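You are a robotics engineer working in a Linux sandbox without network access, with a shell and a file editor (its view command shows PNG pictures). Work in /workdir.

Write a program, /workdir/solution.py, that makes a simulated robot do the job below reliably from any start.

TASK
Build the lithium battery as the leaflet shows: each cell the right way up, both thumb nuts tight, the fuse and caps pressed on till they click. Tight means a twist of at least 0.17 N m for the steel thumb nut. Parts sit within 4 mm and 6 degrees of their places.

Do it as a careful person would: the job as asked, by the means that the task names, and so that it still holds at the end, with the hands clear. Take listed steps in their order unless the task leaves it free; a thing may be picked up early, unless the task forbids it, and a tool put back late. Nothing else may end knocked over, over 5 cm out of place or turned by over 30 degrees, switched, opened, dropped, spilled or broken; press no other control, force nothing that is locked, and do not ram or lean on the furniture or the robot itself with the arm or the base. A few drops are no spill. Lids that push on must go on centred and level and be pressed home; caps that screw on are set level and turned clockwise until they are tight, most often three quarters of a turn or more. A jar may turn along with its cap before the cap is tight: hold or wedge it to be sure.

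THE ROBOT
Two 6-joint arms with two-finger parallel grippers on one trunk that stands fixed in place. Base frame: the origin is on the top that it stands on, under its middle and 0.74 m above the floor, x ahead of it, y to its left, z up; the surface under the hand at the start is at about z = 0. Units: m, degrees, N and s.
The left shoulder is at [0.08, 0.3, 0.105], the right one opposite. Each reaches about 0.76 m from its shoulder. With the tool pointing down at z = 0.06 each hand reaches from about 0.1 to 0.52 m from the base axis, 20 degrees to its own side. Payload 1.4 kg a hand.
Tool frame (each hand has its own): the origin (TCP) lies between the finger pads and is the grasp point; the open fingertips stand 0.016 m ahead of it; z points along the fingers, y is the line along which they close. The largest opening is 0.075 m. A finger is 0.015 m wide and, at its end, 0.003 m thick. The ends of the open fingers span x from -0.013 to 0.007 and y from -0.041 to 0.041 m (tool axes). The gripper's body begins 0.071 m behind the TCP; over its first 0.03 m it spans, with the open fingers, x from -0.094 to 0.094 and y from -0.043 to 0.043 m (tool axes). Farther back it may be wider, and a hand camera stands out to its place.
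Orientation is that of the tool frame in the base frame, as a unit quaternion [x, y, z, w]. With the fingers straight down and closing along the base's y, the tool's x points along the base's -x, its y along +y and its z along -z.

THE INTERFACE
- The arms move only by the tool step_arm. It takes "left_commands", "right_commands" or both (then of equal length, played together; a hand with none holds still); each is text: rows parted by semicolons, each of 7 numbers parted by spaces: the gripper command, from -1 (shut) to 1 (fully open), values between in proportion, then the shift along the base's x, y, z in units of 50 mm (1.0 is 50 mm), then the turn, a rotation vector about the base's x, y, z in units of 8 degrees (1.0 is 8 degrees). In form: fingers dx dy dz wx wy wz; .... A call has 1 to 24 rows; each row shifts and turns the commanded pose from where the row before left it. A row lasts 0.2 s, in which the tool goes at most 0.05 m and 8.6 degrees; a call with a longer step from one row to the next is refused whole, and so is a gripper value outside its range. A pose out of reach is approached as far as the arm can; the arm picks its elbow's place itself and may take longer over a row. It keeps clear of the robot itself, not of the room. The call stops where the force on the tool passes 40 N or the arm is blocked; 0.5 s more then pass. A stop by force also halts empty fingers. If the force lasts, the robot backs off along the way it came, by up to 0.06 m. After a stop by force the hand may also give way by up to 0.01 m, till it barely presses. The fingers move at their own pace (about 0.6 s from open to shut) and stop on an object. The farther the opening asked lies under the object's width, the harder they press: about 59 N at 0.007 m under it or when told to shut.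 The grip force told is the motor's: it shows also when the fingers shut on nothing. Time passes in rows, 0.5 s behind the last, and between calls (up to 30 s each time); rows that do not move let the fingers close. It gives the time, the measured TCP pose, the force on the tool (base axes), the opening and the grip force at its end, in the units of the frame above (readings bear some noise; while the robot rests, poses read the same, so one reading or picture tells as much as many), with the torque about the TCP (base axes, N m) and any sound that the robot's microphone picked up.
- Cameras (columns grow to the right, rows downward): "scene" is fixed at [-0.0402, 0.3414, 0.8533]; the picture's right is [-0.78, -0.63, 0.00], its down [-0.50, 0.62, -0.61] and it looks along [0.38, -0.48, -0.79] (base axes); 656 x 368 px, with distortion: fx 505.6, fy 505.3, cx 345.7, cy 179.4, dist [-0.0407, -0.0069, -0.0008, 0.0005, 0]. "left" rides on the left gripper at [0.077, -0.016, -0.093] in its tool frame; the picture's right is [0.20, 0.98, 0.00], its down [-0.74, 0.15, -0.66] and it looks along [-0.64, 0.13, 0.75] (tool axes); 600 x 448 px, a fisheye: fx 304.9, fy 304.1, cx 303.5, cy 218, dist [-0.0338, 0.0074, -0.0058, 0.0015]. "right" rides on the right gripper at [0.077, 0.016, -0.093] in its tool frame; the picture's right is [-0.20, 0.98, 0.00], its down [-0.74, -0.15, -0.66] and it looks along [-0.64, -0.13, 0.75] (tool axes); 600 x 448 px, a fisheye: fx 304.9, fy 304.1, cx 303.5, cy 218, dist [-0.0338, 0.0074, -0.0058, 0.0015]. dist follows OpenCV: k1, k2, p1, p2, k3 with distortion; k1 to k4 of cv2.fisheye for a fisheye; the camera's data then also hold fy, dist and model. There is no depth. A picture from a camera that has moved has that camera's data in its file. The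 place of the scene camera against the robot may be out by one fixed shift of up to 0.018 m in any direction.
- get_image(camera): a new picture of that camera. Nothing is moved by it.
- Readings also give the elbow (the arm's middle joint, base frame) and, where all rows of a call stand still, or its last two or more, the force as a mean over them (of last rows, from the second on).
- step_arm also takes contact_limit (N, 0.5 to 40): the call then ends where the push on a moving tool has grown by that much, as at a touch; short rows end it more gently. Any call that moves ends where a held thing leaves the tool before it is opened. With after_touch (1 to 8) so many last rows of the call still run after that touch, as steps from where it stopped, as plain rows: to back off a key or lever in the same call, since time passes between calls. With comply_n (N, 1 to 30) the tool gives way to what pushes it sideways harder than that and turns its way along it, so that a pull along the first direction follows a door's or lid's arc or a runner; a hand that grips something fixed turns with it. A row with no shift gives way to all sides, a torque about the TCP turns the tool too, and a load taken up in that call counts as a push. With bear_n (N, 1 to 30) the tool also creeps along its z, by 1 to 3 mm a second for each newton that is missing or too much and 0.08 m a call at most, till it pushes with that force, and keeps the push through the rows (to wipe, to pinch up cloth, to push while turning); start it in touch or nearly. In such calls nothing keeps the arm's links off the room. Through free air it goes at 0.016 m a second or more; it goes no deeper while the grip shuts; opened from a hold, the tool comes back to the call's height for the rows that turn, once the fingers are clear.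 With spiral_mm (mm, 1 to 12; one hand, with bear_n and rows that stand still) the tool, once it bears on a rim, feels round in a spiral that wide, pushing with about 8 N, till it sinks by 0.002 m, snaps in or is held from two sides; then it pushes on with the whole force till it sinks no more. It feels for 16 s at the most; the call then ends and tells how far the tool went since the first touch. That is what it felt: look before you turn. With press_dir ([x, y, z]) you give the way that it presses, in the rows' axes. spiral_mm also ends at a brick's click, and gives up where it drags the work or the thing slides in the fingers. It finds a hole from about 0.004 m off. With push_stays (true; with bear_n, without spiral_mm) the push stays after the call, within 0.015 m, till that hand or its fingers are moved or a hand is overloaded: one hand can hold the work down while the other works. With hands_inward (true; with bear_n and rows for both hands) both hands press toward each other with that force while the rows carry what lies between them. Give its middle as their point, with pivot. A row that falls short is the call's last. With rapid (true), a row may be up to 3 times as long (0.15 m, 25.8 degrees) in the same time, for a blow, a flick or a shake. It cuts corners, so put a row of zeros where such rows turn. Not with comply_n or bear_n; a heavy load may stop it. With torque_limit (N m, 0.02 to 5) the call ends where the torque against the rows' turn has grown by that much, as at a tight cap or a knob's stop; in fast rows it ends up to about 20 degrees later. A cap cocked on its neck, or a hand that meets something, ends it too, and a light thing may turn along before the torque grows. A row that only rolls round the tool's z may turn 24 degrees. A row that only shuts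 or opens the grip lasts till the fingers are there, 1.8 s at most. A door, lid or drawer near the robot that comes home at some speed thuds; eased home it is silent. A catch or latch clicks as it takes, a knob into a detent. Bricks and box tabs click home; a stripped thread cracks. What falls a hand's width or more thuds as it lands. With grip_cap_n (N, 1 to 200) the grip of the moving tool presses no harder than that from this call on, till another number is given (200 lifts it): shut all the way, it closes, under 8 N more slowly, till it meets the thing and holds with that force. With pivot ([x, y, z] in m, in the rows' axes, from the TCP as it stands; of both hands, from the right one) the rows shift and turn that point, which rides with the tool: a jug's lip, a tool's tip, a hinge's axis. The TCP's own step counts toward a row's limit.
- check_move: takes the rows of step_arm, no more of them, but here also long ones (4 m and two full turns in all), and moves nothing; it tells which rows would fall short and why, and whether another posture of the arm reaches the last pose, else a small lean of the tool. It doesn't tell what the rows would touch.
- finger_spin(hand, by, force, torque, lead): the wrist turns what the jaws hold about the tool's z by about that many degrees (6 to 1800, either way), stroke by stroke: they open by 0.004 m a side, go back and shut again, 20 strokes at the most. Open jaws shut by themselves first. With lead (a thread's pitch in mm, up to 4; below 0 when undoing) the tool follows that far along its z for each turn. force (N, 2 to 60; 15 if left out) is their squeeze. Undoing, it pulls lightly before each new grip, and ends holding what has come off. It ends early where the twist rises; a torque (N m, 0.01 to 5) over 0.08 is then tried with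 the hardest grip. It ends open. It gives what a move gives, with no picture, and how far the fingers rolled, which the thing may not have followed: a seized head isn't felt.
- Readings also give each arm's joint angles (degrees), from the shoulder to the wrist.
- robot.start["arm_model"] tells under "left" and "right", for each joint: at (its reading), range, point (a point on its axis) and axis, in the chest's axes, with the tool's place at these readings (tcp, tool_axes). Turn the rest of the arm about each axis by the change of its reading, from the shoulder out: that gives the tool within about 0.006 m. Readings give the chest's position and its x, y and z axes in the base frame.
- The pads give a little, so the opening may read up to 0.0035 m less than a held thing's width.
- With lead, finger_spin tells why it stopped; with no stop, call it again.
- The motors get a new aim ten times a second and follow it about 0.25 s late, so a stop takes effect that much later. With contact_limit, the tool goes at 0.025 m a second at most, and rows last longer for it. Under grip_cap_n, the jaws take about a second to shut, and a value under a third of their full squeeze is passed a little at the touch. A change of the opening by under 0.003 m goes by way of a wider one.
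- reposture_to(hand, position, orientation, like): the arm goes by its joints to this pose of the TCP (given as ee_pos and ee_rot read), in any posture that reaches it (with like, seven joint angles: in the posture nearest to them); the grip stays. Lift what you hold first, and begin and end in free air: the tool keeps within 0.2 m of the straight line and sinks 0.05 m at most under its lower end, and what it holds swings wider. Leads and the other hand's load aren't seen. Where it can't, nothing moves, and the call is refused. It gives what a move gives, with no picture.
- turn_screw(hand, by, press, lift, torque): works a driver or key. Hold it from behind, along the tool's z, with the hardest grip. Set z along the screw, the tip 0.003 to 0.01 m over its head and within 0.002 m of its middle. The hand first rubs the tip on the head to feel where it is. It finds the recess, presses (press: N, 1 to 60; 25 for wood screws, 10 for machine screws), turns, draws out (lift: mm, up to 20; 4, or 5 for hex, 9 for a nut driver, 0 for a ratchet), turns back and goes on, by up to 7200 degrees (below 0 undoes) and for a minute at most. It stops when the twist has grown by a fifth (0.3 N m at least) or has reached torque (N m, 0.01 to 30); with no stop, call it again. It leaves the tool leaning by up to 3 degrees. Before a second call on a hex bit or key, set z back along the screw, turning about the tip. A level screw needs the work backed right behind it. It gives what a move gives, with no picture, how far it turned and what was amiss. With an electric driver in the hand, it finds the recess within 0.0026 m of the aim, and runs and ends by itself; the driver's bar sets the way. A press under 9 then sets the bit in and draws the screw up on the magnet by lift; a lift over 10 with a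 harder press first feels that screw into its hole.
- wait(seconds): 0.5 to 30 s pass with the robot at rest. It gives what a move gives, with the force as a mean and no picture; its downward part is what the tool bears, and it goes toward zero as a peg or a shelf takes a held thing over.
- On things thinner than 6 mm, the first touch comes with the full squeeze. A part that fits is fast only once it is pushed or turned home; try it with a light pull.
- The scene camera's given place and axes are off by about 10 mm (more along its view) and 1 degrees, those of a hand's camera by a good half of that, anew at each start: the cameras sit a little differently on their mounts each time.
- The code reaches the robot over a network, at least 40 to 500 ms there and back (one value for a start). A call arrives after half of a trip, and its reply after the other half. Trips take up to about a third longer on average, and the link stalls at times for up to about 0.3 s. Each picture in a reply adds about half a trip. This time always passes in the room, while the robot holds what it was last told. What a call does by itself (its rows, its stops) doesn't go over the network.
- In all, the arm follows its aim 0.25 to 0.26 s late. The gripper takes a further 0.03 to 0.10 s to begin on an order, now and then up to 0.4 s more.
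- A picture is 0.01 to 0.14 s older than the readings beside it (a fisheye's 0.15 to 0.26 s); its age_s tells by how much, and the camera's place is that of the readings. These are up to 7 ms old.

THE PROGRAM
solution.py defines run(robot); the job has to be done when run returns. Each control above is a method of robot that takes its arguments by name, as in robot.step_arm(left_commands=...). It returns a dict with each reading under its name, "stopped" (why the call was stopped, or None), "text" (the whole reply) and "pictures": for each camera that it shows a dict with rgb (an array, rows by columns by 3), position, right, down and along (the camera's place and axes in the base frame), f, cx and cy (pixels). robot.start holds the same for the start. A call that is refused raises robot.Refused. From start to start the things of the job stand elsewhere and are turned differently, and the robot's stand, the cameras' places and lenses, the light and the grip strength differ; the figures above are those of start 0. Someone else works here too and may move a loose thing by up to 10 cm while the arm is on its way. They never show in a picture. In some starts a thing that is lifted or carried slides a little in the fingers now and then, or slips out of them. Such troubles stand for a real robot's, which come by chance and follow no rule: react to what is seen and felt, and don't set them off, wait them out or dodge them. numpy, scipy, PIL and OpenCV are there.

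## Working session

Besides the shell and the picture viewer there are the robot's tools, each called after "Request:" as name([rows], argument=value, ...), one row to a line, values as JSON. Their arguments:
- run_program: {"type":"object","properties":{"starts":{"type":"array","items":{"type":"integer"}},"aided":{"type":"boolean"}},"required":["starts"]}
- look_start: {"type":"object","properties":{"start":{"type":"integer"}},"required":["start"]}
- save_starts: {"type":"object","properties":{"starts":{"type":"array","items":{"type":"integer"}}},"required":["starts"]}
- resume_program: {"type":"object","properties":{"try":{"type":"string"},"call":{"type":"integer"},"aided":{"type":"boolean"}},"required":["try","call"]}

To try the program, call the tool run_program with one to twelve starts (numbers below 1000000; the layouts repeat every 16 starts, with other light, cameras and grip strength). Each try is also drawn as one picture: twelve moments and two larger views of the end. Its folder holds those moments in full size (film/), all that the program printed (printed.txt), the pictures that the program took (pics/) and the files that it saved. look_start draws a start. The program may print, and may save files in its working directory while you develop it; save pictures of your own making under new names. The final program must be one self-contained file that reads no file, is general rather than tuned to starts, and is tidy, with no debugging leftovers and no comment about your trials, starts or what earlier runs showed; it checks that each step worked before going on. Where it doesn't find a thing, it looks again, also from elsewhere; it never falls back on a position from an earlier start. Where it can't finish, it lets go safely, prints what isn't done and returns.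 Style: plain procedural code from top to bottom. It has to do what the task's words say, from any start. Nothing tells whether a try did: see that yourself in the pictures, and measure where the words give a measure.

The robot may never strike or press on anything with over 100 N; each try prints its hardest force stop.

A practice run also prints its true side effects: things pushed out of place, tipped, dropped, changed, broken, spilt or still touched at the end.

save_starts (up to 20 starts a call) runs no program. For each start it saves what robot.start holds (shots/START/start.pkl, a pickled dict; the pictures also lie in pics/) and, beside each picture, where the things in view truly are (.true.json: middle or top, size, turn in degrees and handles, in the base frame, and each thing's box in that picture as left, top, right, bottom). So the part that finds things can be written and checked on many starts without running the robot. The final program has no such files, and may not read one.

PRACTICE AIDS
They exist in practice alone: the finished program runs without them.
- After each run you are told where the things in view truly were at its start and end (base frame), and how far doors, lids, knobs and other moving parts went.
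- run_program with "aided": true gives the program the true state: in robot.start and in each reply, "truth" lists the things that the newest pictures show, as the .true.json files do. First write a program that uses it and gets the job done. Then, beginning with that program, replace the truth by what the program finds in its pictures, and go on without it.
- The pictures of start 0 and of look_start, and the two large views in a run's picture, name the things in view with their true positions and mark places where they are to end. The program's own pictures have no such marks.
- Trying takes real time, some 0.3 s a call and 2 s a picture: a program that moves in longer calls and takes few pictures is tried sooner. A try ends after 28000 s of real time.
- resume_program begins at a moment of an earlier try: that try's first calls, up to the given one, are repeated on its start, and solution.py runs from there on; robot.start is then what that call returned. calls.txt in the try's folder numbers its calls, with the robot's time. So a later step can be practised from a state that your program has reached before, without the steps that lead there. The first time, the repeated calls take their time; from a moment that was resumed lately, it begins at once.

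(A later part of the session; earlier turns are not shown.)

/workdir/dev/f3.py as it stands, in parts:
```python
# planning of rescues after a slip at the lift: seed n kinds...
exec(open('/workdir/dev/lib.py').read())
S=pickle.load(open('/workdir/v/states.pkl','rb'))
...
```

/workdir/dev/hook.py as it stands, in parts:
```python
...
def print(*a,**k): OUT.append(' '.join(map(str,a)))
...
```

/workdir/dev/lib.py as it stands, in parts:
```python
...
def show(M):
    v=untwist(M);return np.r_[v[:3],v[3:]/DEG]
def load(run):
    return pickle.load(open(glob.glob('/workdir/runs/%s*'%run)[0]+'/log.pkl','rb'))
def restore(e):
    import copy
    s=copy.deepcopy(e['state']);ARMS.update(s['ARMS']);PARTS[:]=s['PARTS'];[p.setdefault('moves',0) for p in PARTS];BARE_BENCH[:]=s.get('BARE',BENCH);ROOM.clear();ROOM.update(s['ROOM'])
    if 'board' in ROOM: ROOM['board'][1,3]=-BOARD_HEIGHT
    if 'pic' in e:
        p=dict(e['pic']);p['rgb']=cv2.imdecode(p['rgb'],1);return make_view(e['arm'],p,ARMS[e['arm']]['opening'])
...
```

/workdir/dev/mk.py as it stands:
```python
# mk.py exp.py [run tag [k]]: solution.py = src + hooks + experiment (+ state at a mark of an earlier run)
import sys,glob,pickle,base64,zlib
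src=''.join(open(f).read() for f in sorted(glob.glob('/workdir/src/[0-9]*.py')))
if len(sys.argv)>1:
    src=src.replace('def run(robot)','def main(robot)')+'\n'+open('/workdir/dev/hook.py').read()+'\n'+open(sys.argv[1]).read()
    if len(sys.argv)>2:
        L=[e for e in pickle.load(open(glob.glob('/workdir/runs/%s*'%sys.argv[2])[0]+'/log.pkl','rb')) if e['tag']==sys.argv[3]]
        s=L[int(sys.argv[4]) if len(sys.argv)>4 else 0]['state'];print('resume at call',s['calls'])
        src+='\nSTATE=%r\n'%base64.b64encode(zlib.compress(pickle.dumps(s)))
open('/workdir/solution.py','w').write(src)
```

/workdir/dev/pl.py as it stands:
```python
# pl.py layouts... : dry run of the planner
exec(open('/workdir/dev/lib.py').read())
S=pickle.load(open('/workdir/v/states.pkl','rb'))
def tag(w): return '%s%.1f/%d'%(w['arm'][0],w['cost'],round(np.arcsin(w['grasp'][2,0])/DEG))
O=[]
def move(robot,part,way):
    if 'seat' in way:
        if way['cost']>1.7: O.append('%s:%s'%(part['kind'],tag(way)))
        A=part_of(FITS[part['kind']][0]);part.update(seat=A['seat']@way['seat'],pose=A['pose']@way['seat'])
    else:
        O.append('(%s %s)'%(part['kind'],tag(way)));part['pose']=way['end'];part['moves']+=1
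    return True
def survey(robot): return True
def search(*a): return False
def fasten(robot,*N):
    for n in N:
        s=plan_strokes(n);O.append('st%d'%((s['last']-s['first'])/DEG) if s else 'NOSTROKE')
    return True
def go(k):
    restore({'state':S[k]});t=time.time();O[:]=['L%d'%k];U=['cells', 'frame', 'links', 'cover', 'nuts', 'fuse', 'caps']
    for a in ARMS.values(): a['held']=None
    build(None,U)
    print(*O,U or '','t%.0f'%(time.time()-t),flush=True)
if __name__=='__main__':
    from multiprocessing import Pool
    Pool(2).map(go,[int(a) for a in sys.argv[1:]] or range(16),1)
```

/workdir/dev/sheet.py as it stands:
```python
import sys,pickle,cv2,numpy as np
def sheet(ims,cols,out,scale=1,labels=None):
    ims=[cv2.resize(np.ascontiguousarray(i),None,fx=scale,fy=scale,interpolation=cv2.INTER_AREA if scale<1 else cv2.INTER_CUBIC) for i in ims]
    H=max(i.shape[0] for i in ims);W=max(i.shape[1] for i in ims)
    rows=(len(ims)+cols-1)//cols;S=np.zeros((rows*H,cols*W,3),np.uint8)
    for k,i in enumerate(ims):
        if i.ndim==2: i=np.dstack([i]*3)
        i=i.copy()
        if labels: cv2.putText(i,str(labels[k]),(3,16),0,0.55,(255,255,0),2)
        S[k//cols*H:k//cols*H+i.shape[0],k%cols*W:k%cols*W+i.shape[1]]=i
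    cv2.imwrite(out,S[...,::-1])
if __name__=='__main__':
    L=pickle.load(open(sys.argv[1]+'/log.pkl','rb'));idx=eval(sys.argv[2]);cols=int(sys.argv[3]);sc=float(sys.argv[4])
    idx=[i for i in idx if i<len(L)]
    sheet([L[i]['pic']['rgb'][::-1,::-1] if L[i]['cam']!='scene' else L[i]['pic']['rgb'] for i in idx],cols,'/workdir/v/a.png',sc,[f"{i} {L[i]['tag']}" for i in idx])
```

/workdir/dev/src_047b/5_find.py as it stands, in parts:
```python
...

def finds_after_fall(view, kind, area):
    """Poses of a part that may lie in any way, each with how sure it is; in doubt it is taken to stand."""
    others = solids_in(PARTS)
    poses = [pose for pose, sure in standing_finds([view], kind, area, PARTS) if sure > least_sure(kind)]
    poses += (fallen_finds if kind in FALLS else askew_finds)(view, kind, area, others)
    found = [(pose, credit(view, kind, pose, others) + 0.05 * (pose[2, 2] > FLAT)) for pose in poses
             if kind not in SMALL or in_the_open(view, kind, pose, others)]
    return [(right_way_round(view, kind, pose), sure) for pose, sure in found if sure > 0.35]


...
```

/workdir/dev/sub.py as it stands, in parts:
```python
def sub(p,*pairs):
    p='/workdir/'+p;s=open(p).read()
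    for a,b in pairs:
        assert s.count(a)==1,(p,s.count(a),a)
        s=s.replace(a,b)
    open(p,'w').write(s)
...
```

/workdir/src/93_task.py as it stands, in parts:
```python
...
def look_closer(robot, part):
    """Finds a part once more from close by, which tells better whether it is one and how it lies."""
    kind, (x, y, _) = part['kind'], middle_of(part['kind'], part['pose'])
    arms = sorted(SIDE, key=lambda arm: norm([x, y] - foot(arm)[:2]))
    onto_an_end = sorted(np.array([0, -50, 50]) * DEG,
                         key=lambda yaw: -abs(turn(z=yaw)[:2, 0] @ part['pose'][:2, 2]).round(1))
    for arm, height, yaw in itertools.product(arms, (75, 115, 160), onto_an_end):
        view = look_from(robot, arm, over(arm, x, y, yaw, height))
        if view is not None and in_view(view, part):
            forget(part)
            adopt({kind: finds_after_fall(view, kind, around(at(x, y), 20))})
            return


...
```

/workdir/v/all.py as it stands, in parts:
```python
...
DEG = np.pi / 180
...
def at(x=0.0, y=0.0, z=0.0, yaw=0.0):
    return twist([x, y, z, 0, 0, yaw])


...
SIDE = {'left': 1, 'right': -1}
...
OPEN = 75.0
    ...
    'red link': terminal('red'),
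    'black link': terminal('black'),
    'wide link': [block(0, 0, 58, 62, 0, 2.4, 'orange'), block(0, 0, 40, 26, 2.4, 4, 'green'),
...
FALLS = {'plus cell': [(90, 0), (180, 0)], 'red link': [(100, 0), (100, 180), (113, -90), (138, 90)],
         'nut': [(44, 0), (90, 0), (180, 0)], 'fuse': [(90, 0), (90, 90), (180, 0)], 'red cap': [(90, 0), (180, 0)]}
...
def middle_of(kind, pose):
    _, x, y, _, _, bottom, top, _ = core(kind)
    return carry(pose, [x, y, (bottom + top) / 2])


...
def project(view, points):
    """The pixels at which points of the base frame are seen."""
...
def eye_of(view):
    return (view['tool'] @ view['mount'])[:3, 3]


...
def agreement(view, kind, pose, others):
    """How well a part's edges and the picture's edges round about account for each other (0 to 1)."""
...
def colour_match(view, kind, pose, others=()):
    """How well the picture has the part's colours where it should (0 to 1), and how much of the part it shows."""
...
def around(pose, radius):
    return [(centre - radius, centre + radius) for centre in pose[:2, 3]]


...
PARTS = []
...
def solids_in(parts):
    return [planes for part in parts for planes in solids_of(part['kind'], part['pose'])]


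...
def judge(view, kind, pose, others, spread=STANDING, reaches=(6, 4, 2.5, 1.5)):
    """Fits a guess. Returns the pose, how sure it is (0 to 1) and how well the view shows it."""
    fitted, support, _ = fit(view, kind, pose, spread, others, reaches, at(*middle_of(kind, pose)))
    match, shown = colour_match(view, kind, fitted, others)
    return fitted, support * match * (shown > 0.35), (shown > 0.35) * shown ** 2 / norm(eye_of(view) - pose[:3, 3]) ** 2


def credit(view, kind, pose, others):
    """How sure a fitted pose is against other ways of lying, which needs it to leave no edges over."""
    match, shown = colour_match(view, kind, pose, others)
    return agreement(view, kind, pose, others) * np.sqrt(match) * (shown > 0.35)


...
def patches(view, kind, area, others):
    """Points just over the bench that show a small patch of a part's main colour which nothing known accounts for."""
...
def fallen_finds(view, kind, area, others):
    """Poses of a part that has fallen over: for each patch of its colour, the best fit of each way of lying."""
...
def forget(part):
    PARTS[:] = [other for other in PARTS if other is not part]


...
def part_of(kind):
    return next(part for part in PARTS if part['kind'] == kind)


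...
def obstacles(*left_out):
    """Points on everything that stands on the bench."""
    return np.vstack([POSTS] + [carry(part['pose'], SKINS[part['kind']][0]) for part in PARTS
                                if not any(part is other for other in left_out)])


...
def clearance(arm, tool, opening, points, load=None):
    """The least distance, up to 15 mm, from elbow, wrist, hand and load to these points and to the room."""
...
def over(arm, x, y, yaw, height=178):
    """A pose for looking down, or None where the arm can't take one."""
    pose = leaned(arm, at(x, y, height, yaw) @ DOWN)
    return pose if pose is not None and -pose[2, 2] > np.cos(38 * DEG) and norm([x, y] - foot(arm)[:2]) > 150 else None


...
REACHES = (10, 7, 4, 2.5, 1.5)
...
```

View /workdir/v/a.png

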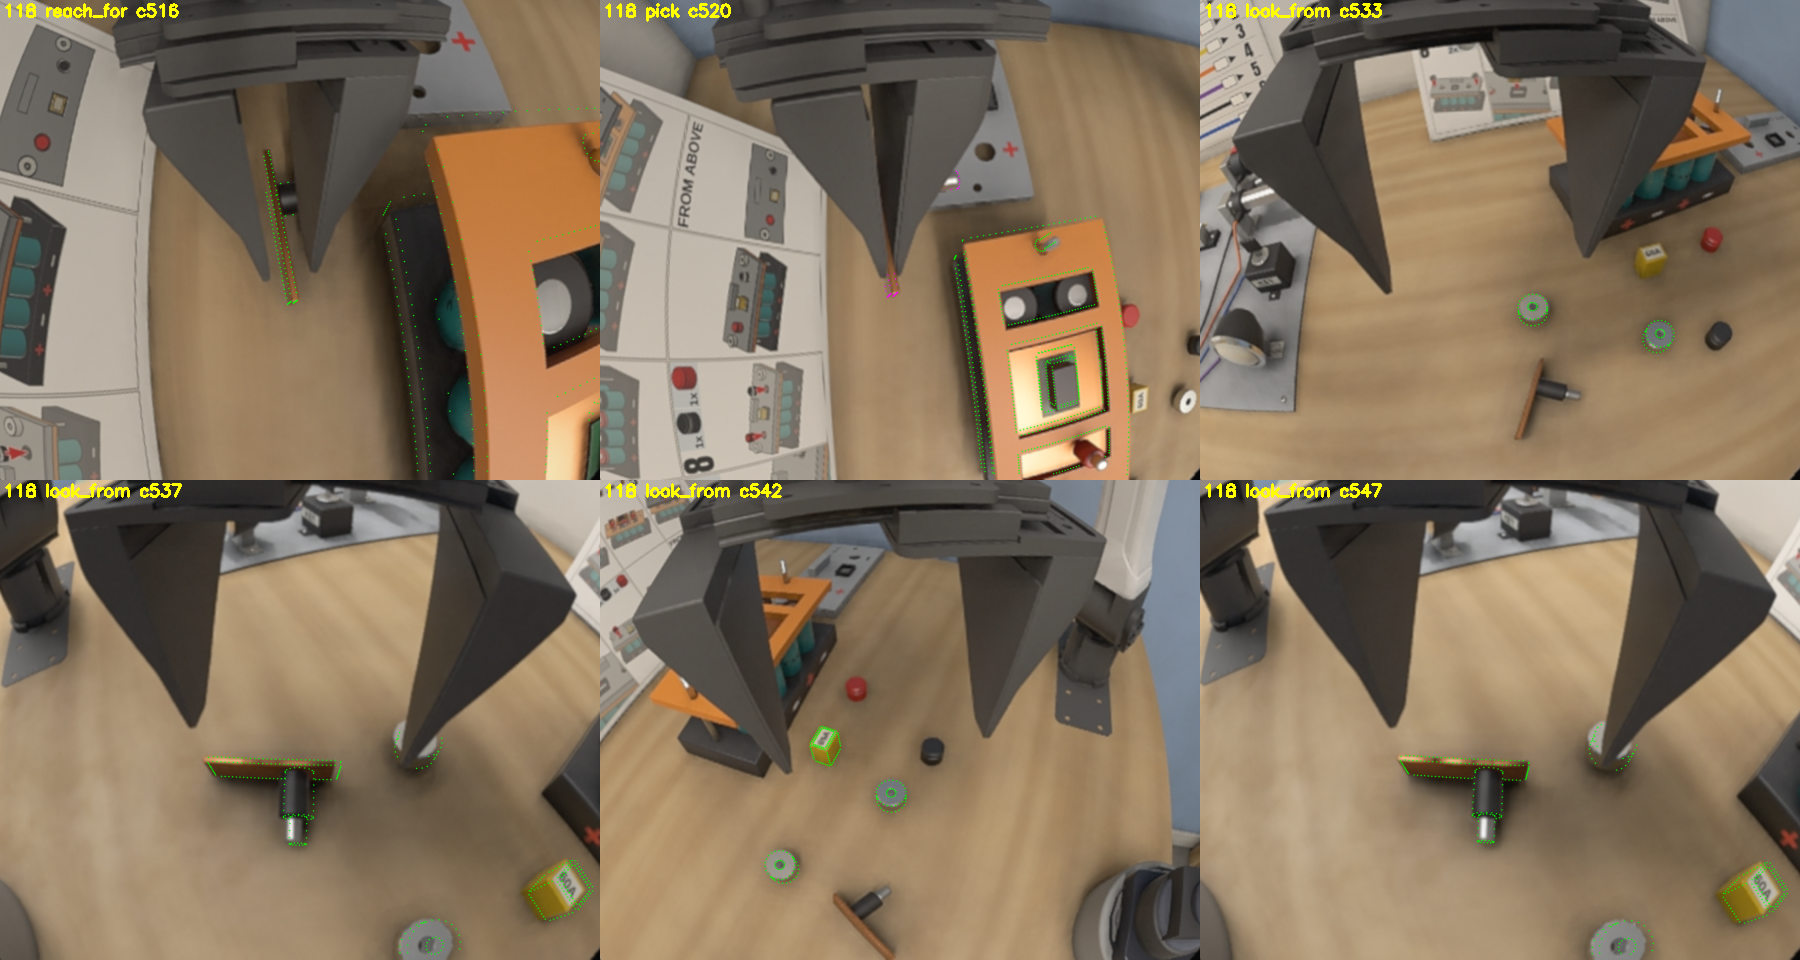

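```bash
cd /workdir; export OMP_NUM_THREADS=1; cat > dev/t14.py <<'E'
exec(open('/workdir/dev/lib.py').read())
L=load('048_start118')
for c in (537,547):
    e=[e for e in L if 'pic' in e and e['state']['calls']==c][0];v=restore(e);p=part_of('black link');forget(p);k=p['kind']
    x,y,_=middle_of(k,p['pose']);A=around(at(x,y),20);O=solids_in(PARTS)
    print(c,patches(v,k,A,O),[x,y])
    for q in fallen_finds(v,k,A,O): print(show(q),round(credit(v,k,q,O),2),round(agreement(v,k,q,O),2),np.round(colour_match(v,k,q,O),2))
    q=judge(v,k,p['pose'],O)[0];print('old',show(q),round(credit(v,k,q,O),2))
L=load('047_start121')
e=[e for e in L if 'pic' in e and e['state']['calls']==962][0];v=restore(e)
p=[e for e in L if e['state']['calls']>962][0]['state']['PARTS'][-1];print(p['kind'],show(p['pose']),e['arm'],eye_of(v),project(v,p['pose'][:3,3]))
x,y,_=middle_of(p['kind'],p['pose'])
for arm in SIDE:
  for h in (75,115,160):
    for yaw in (0,-50,50):
        q=over(arm,x,y,yaw*DEG,h);print(arm,h,yaw,q is not None and round(clearance(arm,q,OPEN,obstacles()),1))
E
python3 dev/t14.py
```

```text
537 [[211.    22.91  10.  ]
 [191.    36.91  10.  ]
 [259.     0.91  10.  ]] [np.float64(201.0003755133097), np.float64(18.91101659266975)]
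[223.43  18.71  11.57 111.75  44.72 -93.53] 0.14 0.2 [0.46 1.  ]
[202.26  36.1    8.11  51.57 -90.4   43.64] 0.31 0.44 [0.5 1. ]
[209.02  23.67  29.09 107.85 -39.4  -24.66] 0.19 0.24 [0.63 1.  ]
[ 213.72   37.67   21.75  -43.35 -153.1    59.25] 0.15 0.29 [0.27 1.  ]
[177.47  34.48  10.75 -18.37  98.71  15.09] 0.16 0.25 [0.38 1.  ]
[189.89  50.51  11.67  52.67 -90.12  43.49] 0.2 0.3 [0.43 1.  ]
[193.71  31.7   30.09 114.52 -33.73 -19.49] 0.23 0.28 [0.66 1.  ]
[179.02  39.73  21.69 -20.01 161.93 -62.79] 0.15 0.22 [0.47 1.  ]
[269.25  27.92  11.69  50.47  90.38 -42.24] 0.09 0.19 [0.22 0.47]
[256.33  22.8   11.21  70.96 -80.1   59.66] 0.06 0.12 [0.24 0.64]
[252.44  11.49  29.65 103.72  51.6   34.17] 0.06 0.12 [0.25 0.5 ]
[240.21   7.48  22.56 -65.39 138.78 -53.3 ] 0.05 0.14 [0.15 0.77]
old [195.14  37.99  11.24  52.15 -89.84  43.65] 0.47
547 [[209.1   22.42  10.  ]
 [191.1   36.42  10.  ]
 [261.1    0.42  10.  ]] [np.float64(201.09904516523224), np.float64(18.419140587814773)]
[219.61  25.39   9.29  99.07  58.55 -82.88] 0.22 0.38 [0.35 1.  ]
[196.32  39.35   8.08  51.87 -89.77  43.73] 0.44 0.55 [0.63 1.  ]
[209.41  23.52  28.39 109.67 -38.77 -24.36] 0.25 0.32 [0.65 1.  ]
[ 212.38   36.22   20.24  -41.7  -153.98   59.74] 0.16 0.27 [0.35 1.  ]
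[ 195.76   18.25   11.29 -120.09   31.32  102.87] 0.21 0.38 [0.3 1. ]
[190.4   51.29  10.62  52.55 -89.88  43.38] 0.19 0.3 [0.4 1. ]
[193.23  29.07  30.42 115.88 -37.21 -21.26] 0.24 0.29 [0.69 1.  ]
[181.5   39.04  20.79 -36.1  155.16 -60.74] 0.16 0.22 [0.52 1.  ]
[ 280.89    0.04   11.42  120.28   33.24 -101.02] 0.14 0.3 [0.23 0.7 ]
[257.91  22.25  10.16  65.24 -83.29  55.05] 0.06 0.12 [0.23 0.63]
[268.53   5.25  29.5   95.24 -70.41 -46.64] 0.0 0.0 [0.28 0.43]
[ 265.15   14.49   22.12  -59.16 -143.3    54.93] 0.07 0.13 [0.26 0.36]
old [195.16  37.83  11.18  51.88 -89.61  43.85] 0.44
black cap [ 414.06 -241.48   10.61 -119.72   14.74  119.94] left [244.18 121.02 263.81] [ 30.44 123.44]
left 75 0 False
left 75 -50 False
left 75 50 -45.6
left 115 0 False
left 115 -50 False
left 115 50 -48.8
left 160 0 False
left 160 -50 False
left 160 50 False
right 75 0 -5.1
right 75 -50 -5.0
right 75 50 5.3
right 115 0 0.1
right 115 -50 -2.4
right 115 50 6.8
right 160 0 15
right 160 -50 15
right 160 50 15
```

```bash
cd /workdir; export OMP_NUM_THREADS=1; python3 - <<'E'
exec(open('dev/sub.py').read())
sub('src/5_find.py',
('''def finds_after_fall(view, kind, area):
    """Poses of a part that may lie in any way, each with how sure it is; in doubt it is taken to stand."""
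''','''def finds_after_fall(view, kind, area, hints=()):
    """Poses of a part that may lie in any way, each with how sure it is; in doubt it is taken to stand."""
'''),
('''    poses += (fallen_finds if kind in FALLS else askew_finds)(view, kind, area, others)
''','''    poses += (fallen_finds if kind in FALLS else askew_finds)(view, kind, area, others)
    poses += [judge(view, kind, hint, others, reaches=REACHES)[0] for hint in hints]
'''))
sub('src/93_task.py',("finds_after_fall(view, kind, around(at(x, y), 20))","finds_after_fall(view, kind, around(at(x, y), 20), [part['pose']])"))
E
python3 - <<'E'
import cv2,numpy as np
ims=[]
for s in (114,117,123,124):
    im=cv2.imread('/workdir/runs/047_start%d/film.png'%s);print(im.shape);ims.append(im[int(im.shape[0]*0.55):])
cv2.imwrite('/workdir/v/a.png',np.vstack(ims))
E
```

```text
(1000, 1280, 3)
(1000, 1280, 3)
(1000, 1280, 3)
(1000, 1280, 3)
```

View /workdir/v/a.png

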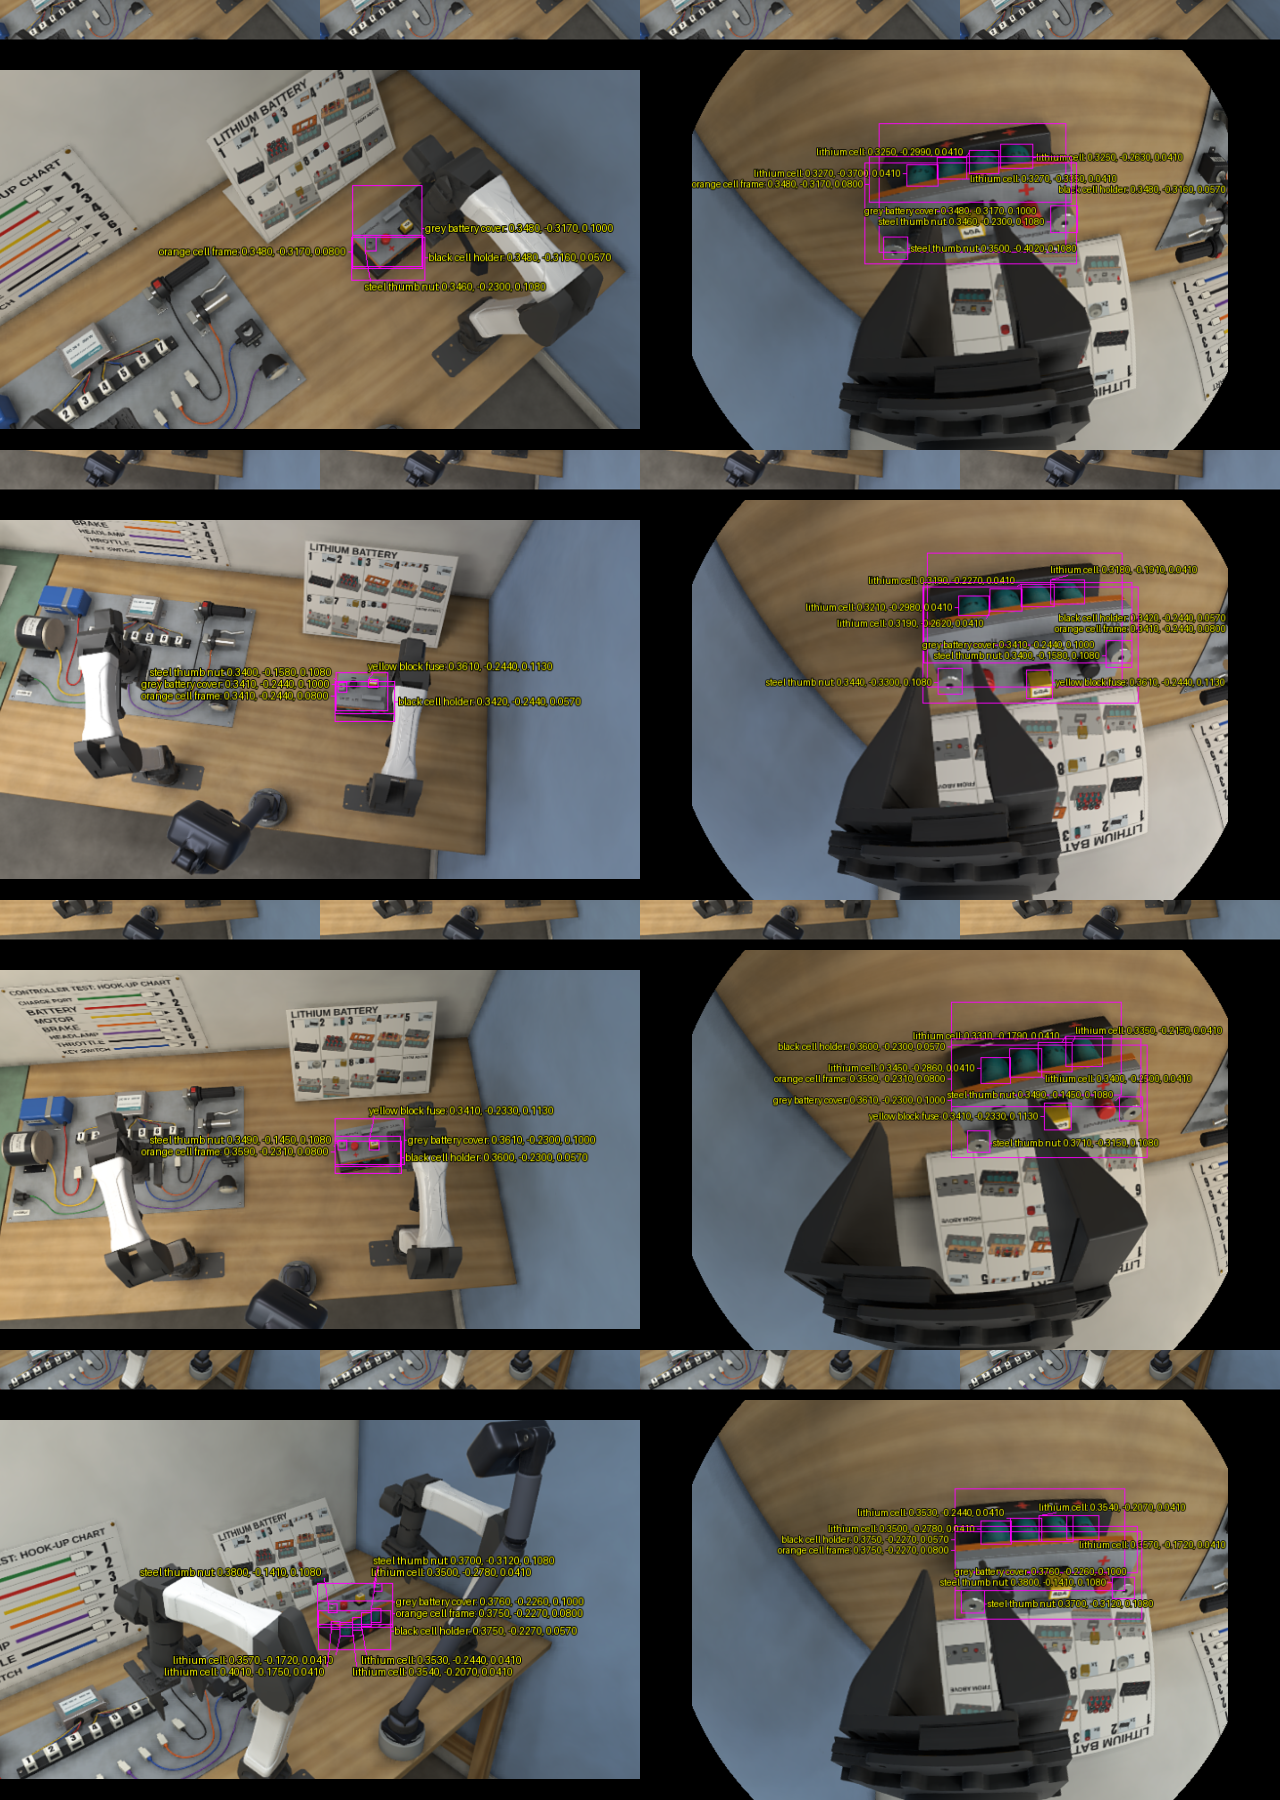

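```bash
cd /workdir; export OMP_NUM_THREADS=1; cat > dev/last.py <<'E'
# last.py run [starts]: the last picture that the program took in each try
import sys,glob,cv2,os,numpy as np
sys.path.insert(0,'/workdir/dev')
from sheet import sheet
ims=[];lab=[]
for d in sorted(glob.glob('/workdir/runs/%s_start*'%sys.argv[1])):
    if sys.argv[2:] and d.split('start')[1] not in sys.argv[2:]: continue
    f=max(glob.glob(d+'/pics/*.png'),key=lambda f:int(os.path.basename(f).split('_')[0]))
    ims.append(cv2.imread(f)[0:400,100:500][::-1,::-1,::-1]);lab.append(d.split('start')[1])
sheet(ims,4,'/workdir/v/a.png',1.0,lab)
E
python3 dev/last.py 047; time python3 dev/pl.py 3 8 2>&1 | tail -6 | cut -c1-200
```

```text
L8 (fuse r0.8/0) (red link r0.9/20) st239 st232  t36
L3 (plus cell l1.2/0) (frame r1.4/0) (red link l0.9/-16) (cover r1.1/-16) st195 st239  t65
real	1m5.871s
user	1m39.610s
sys	0m1.918s
```

View /workdir/v/a.png

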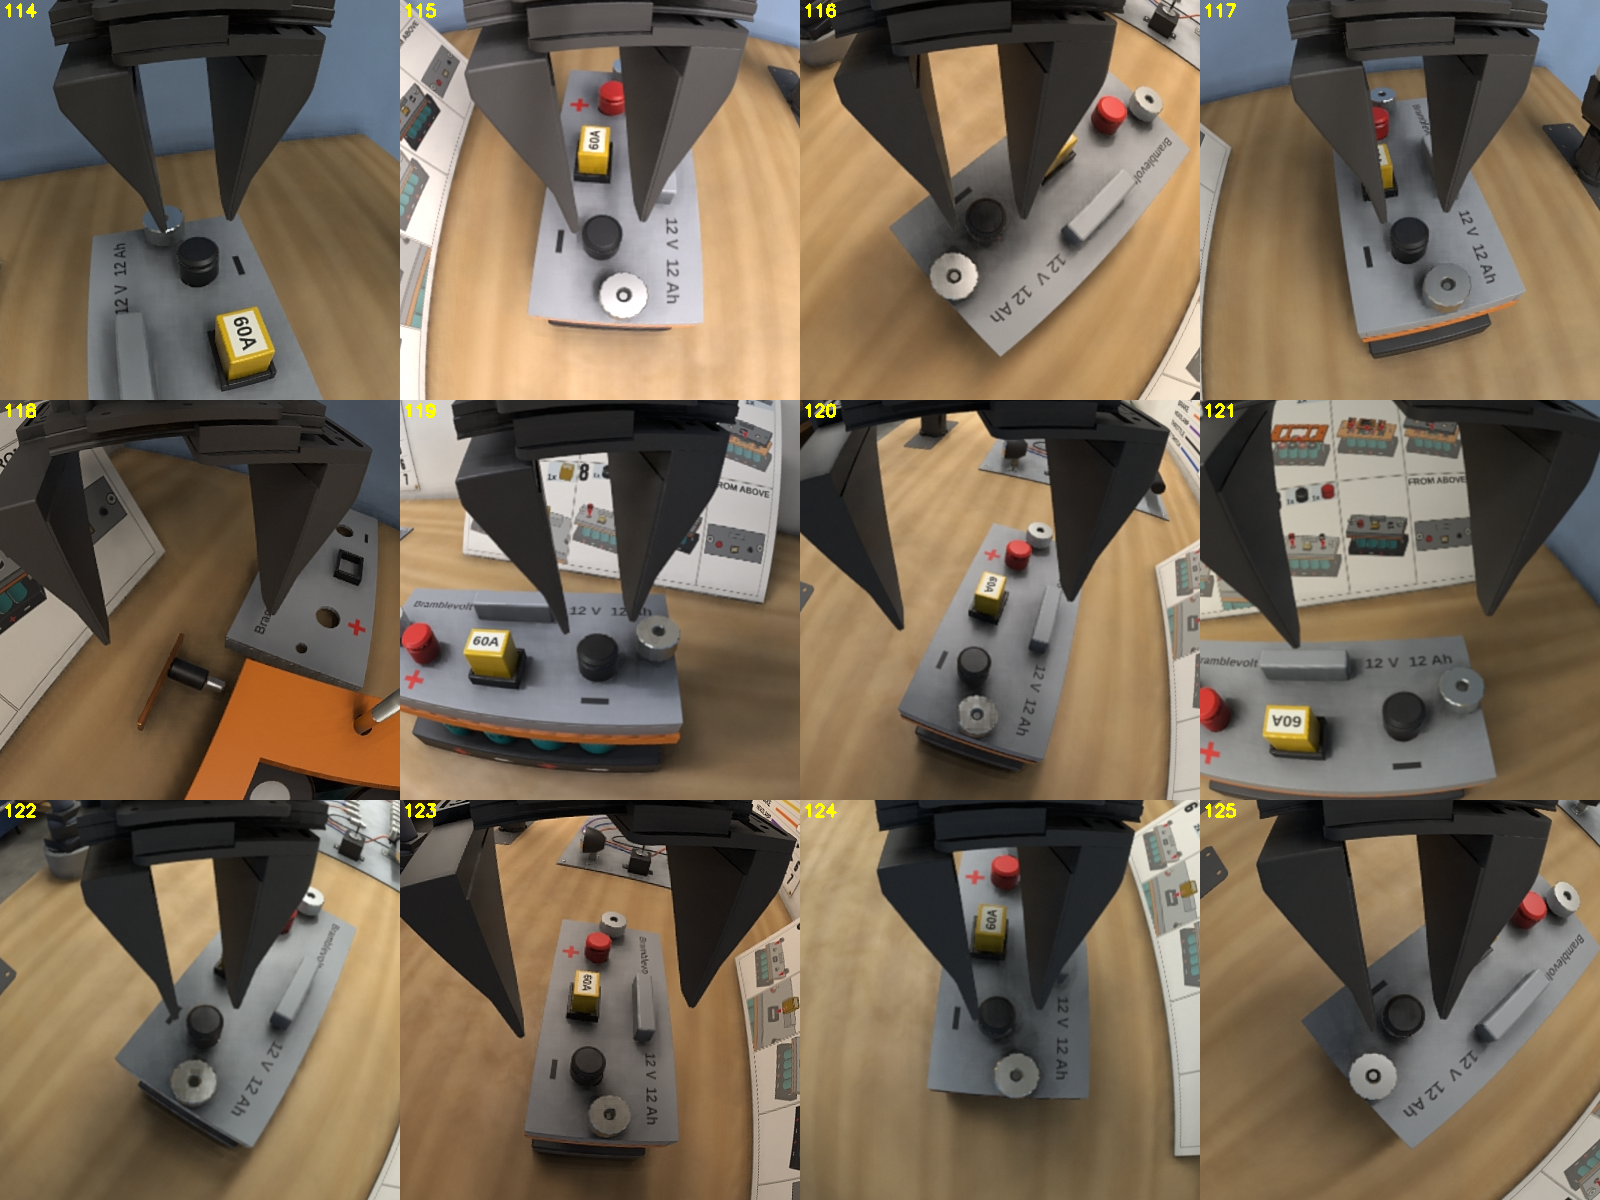

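```bash
cd /workdir; cp -r src dev/src_049; python3 dev/mk.py dev/full.py; python3 -c "import ast;ast.parse(open('solution.py').read())"; awk 'length>120' src/*.py | head
```

```text
(no output)
```

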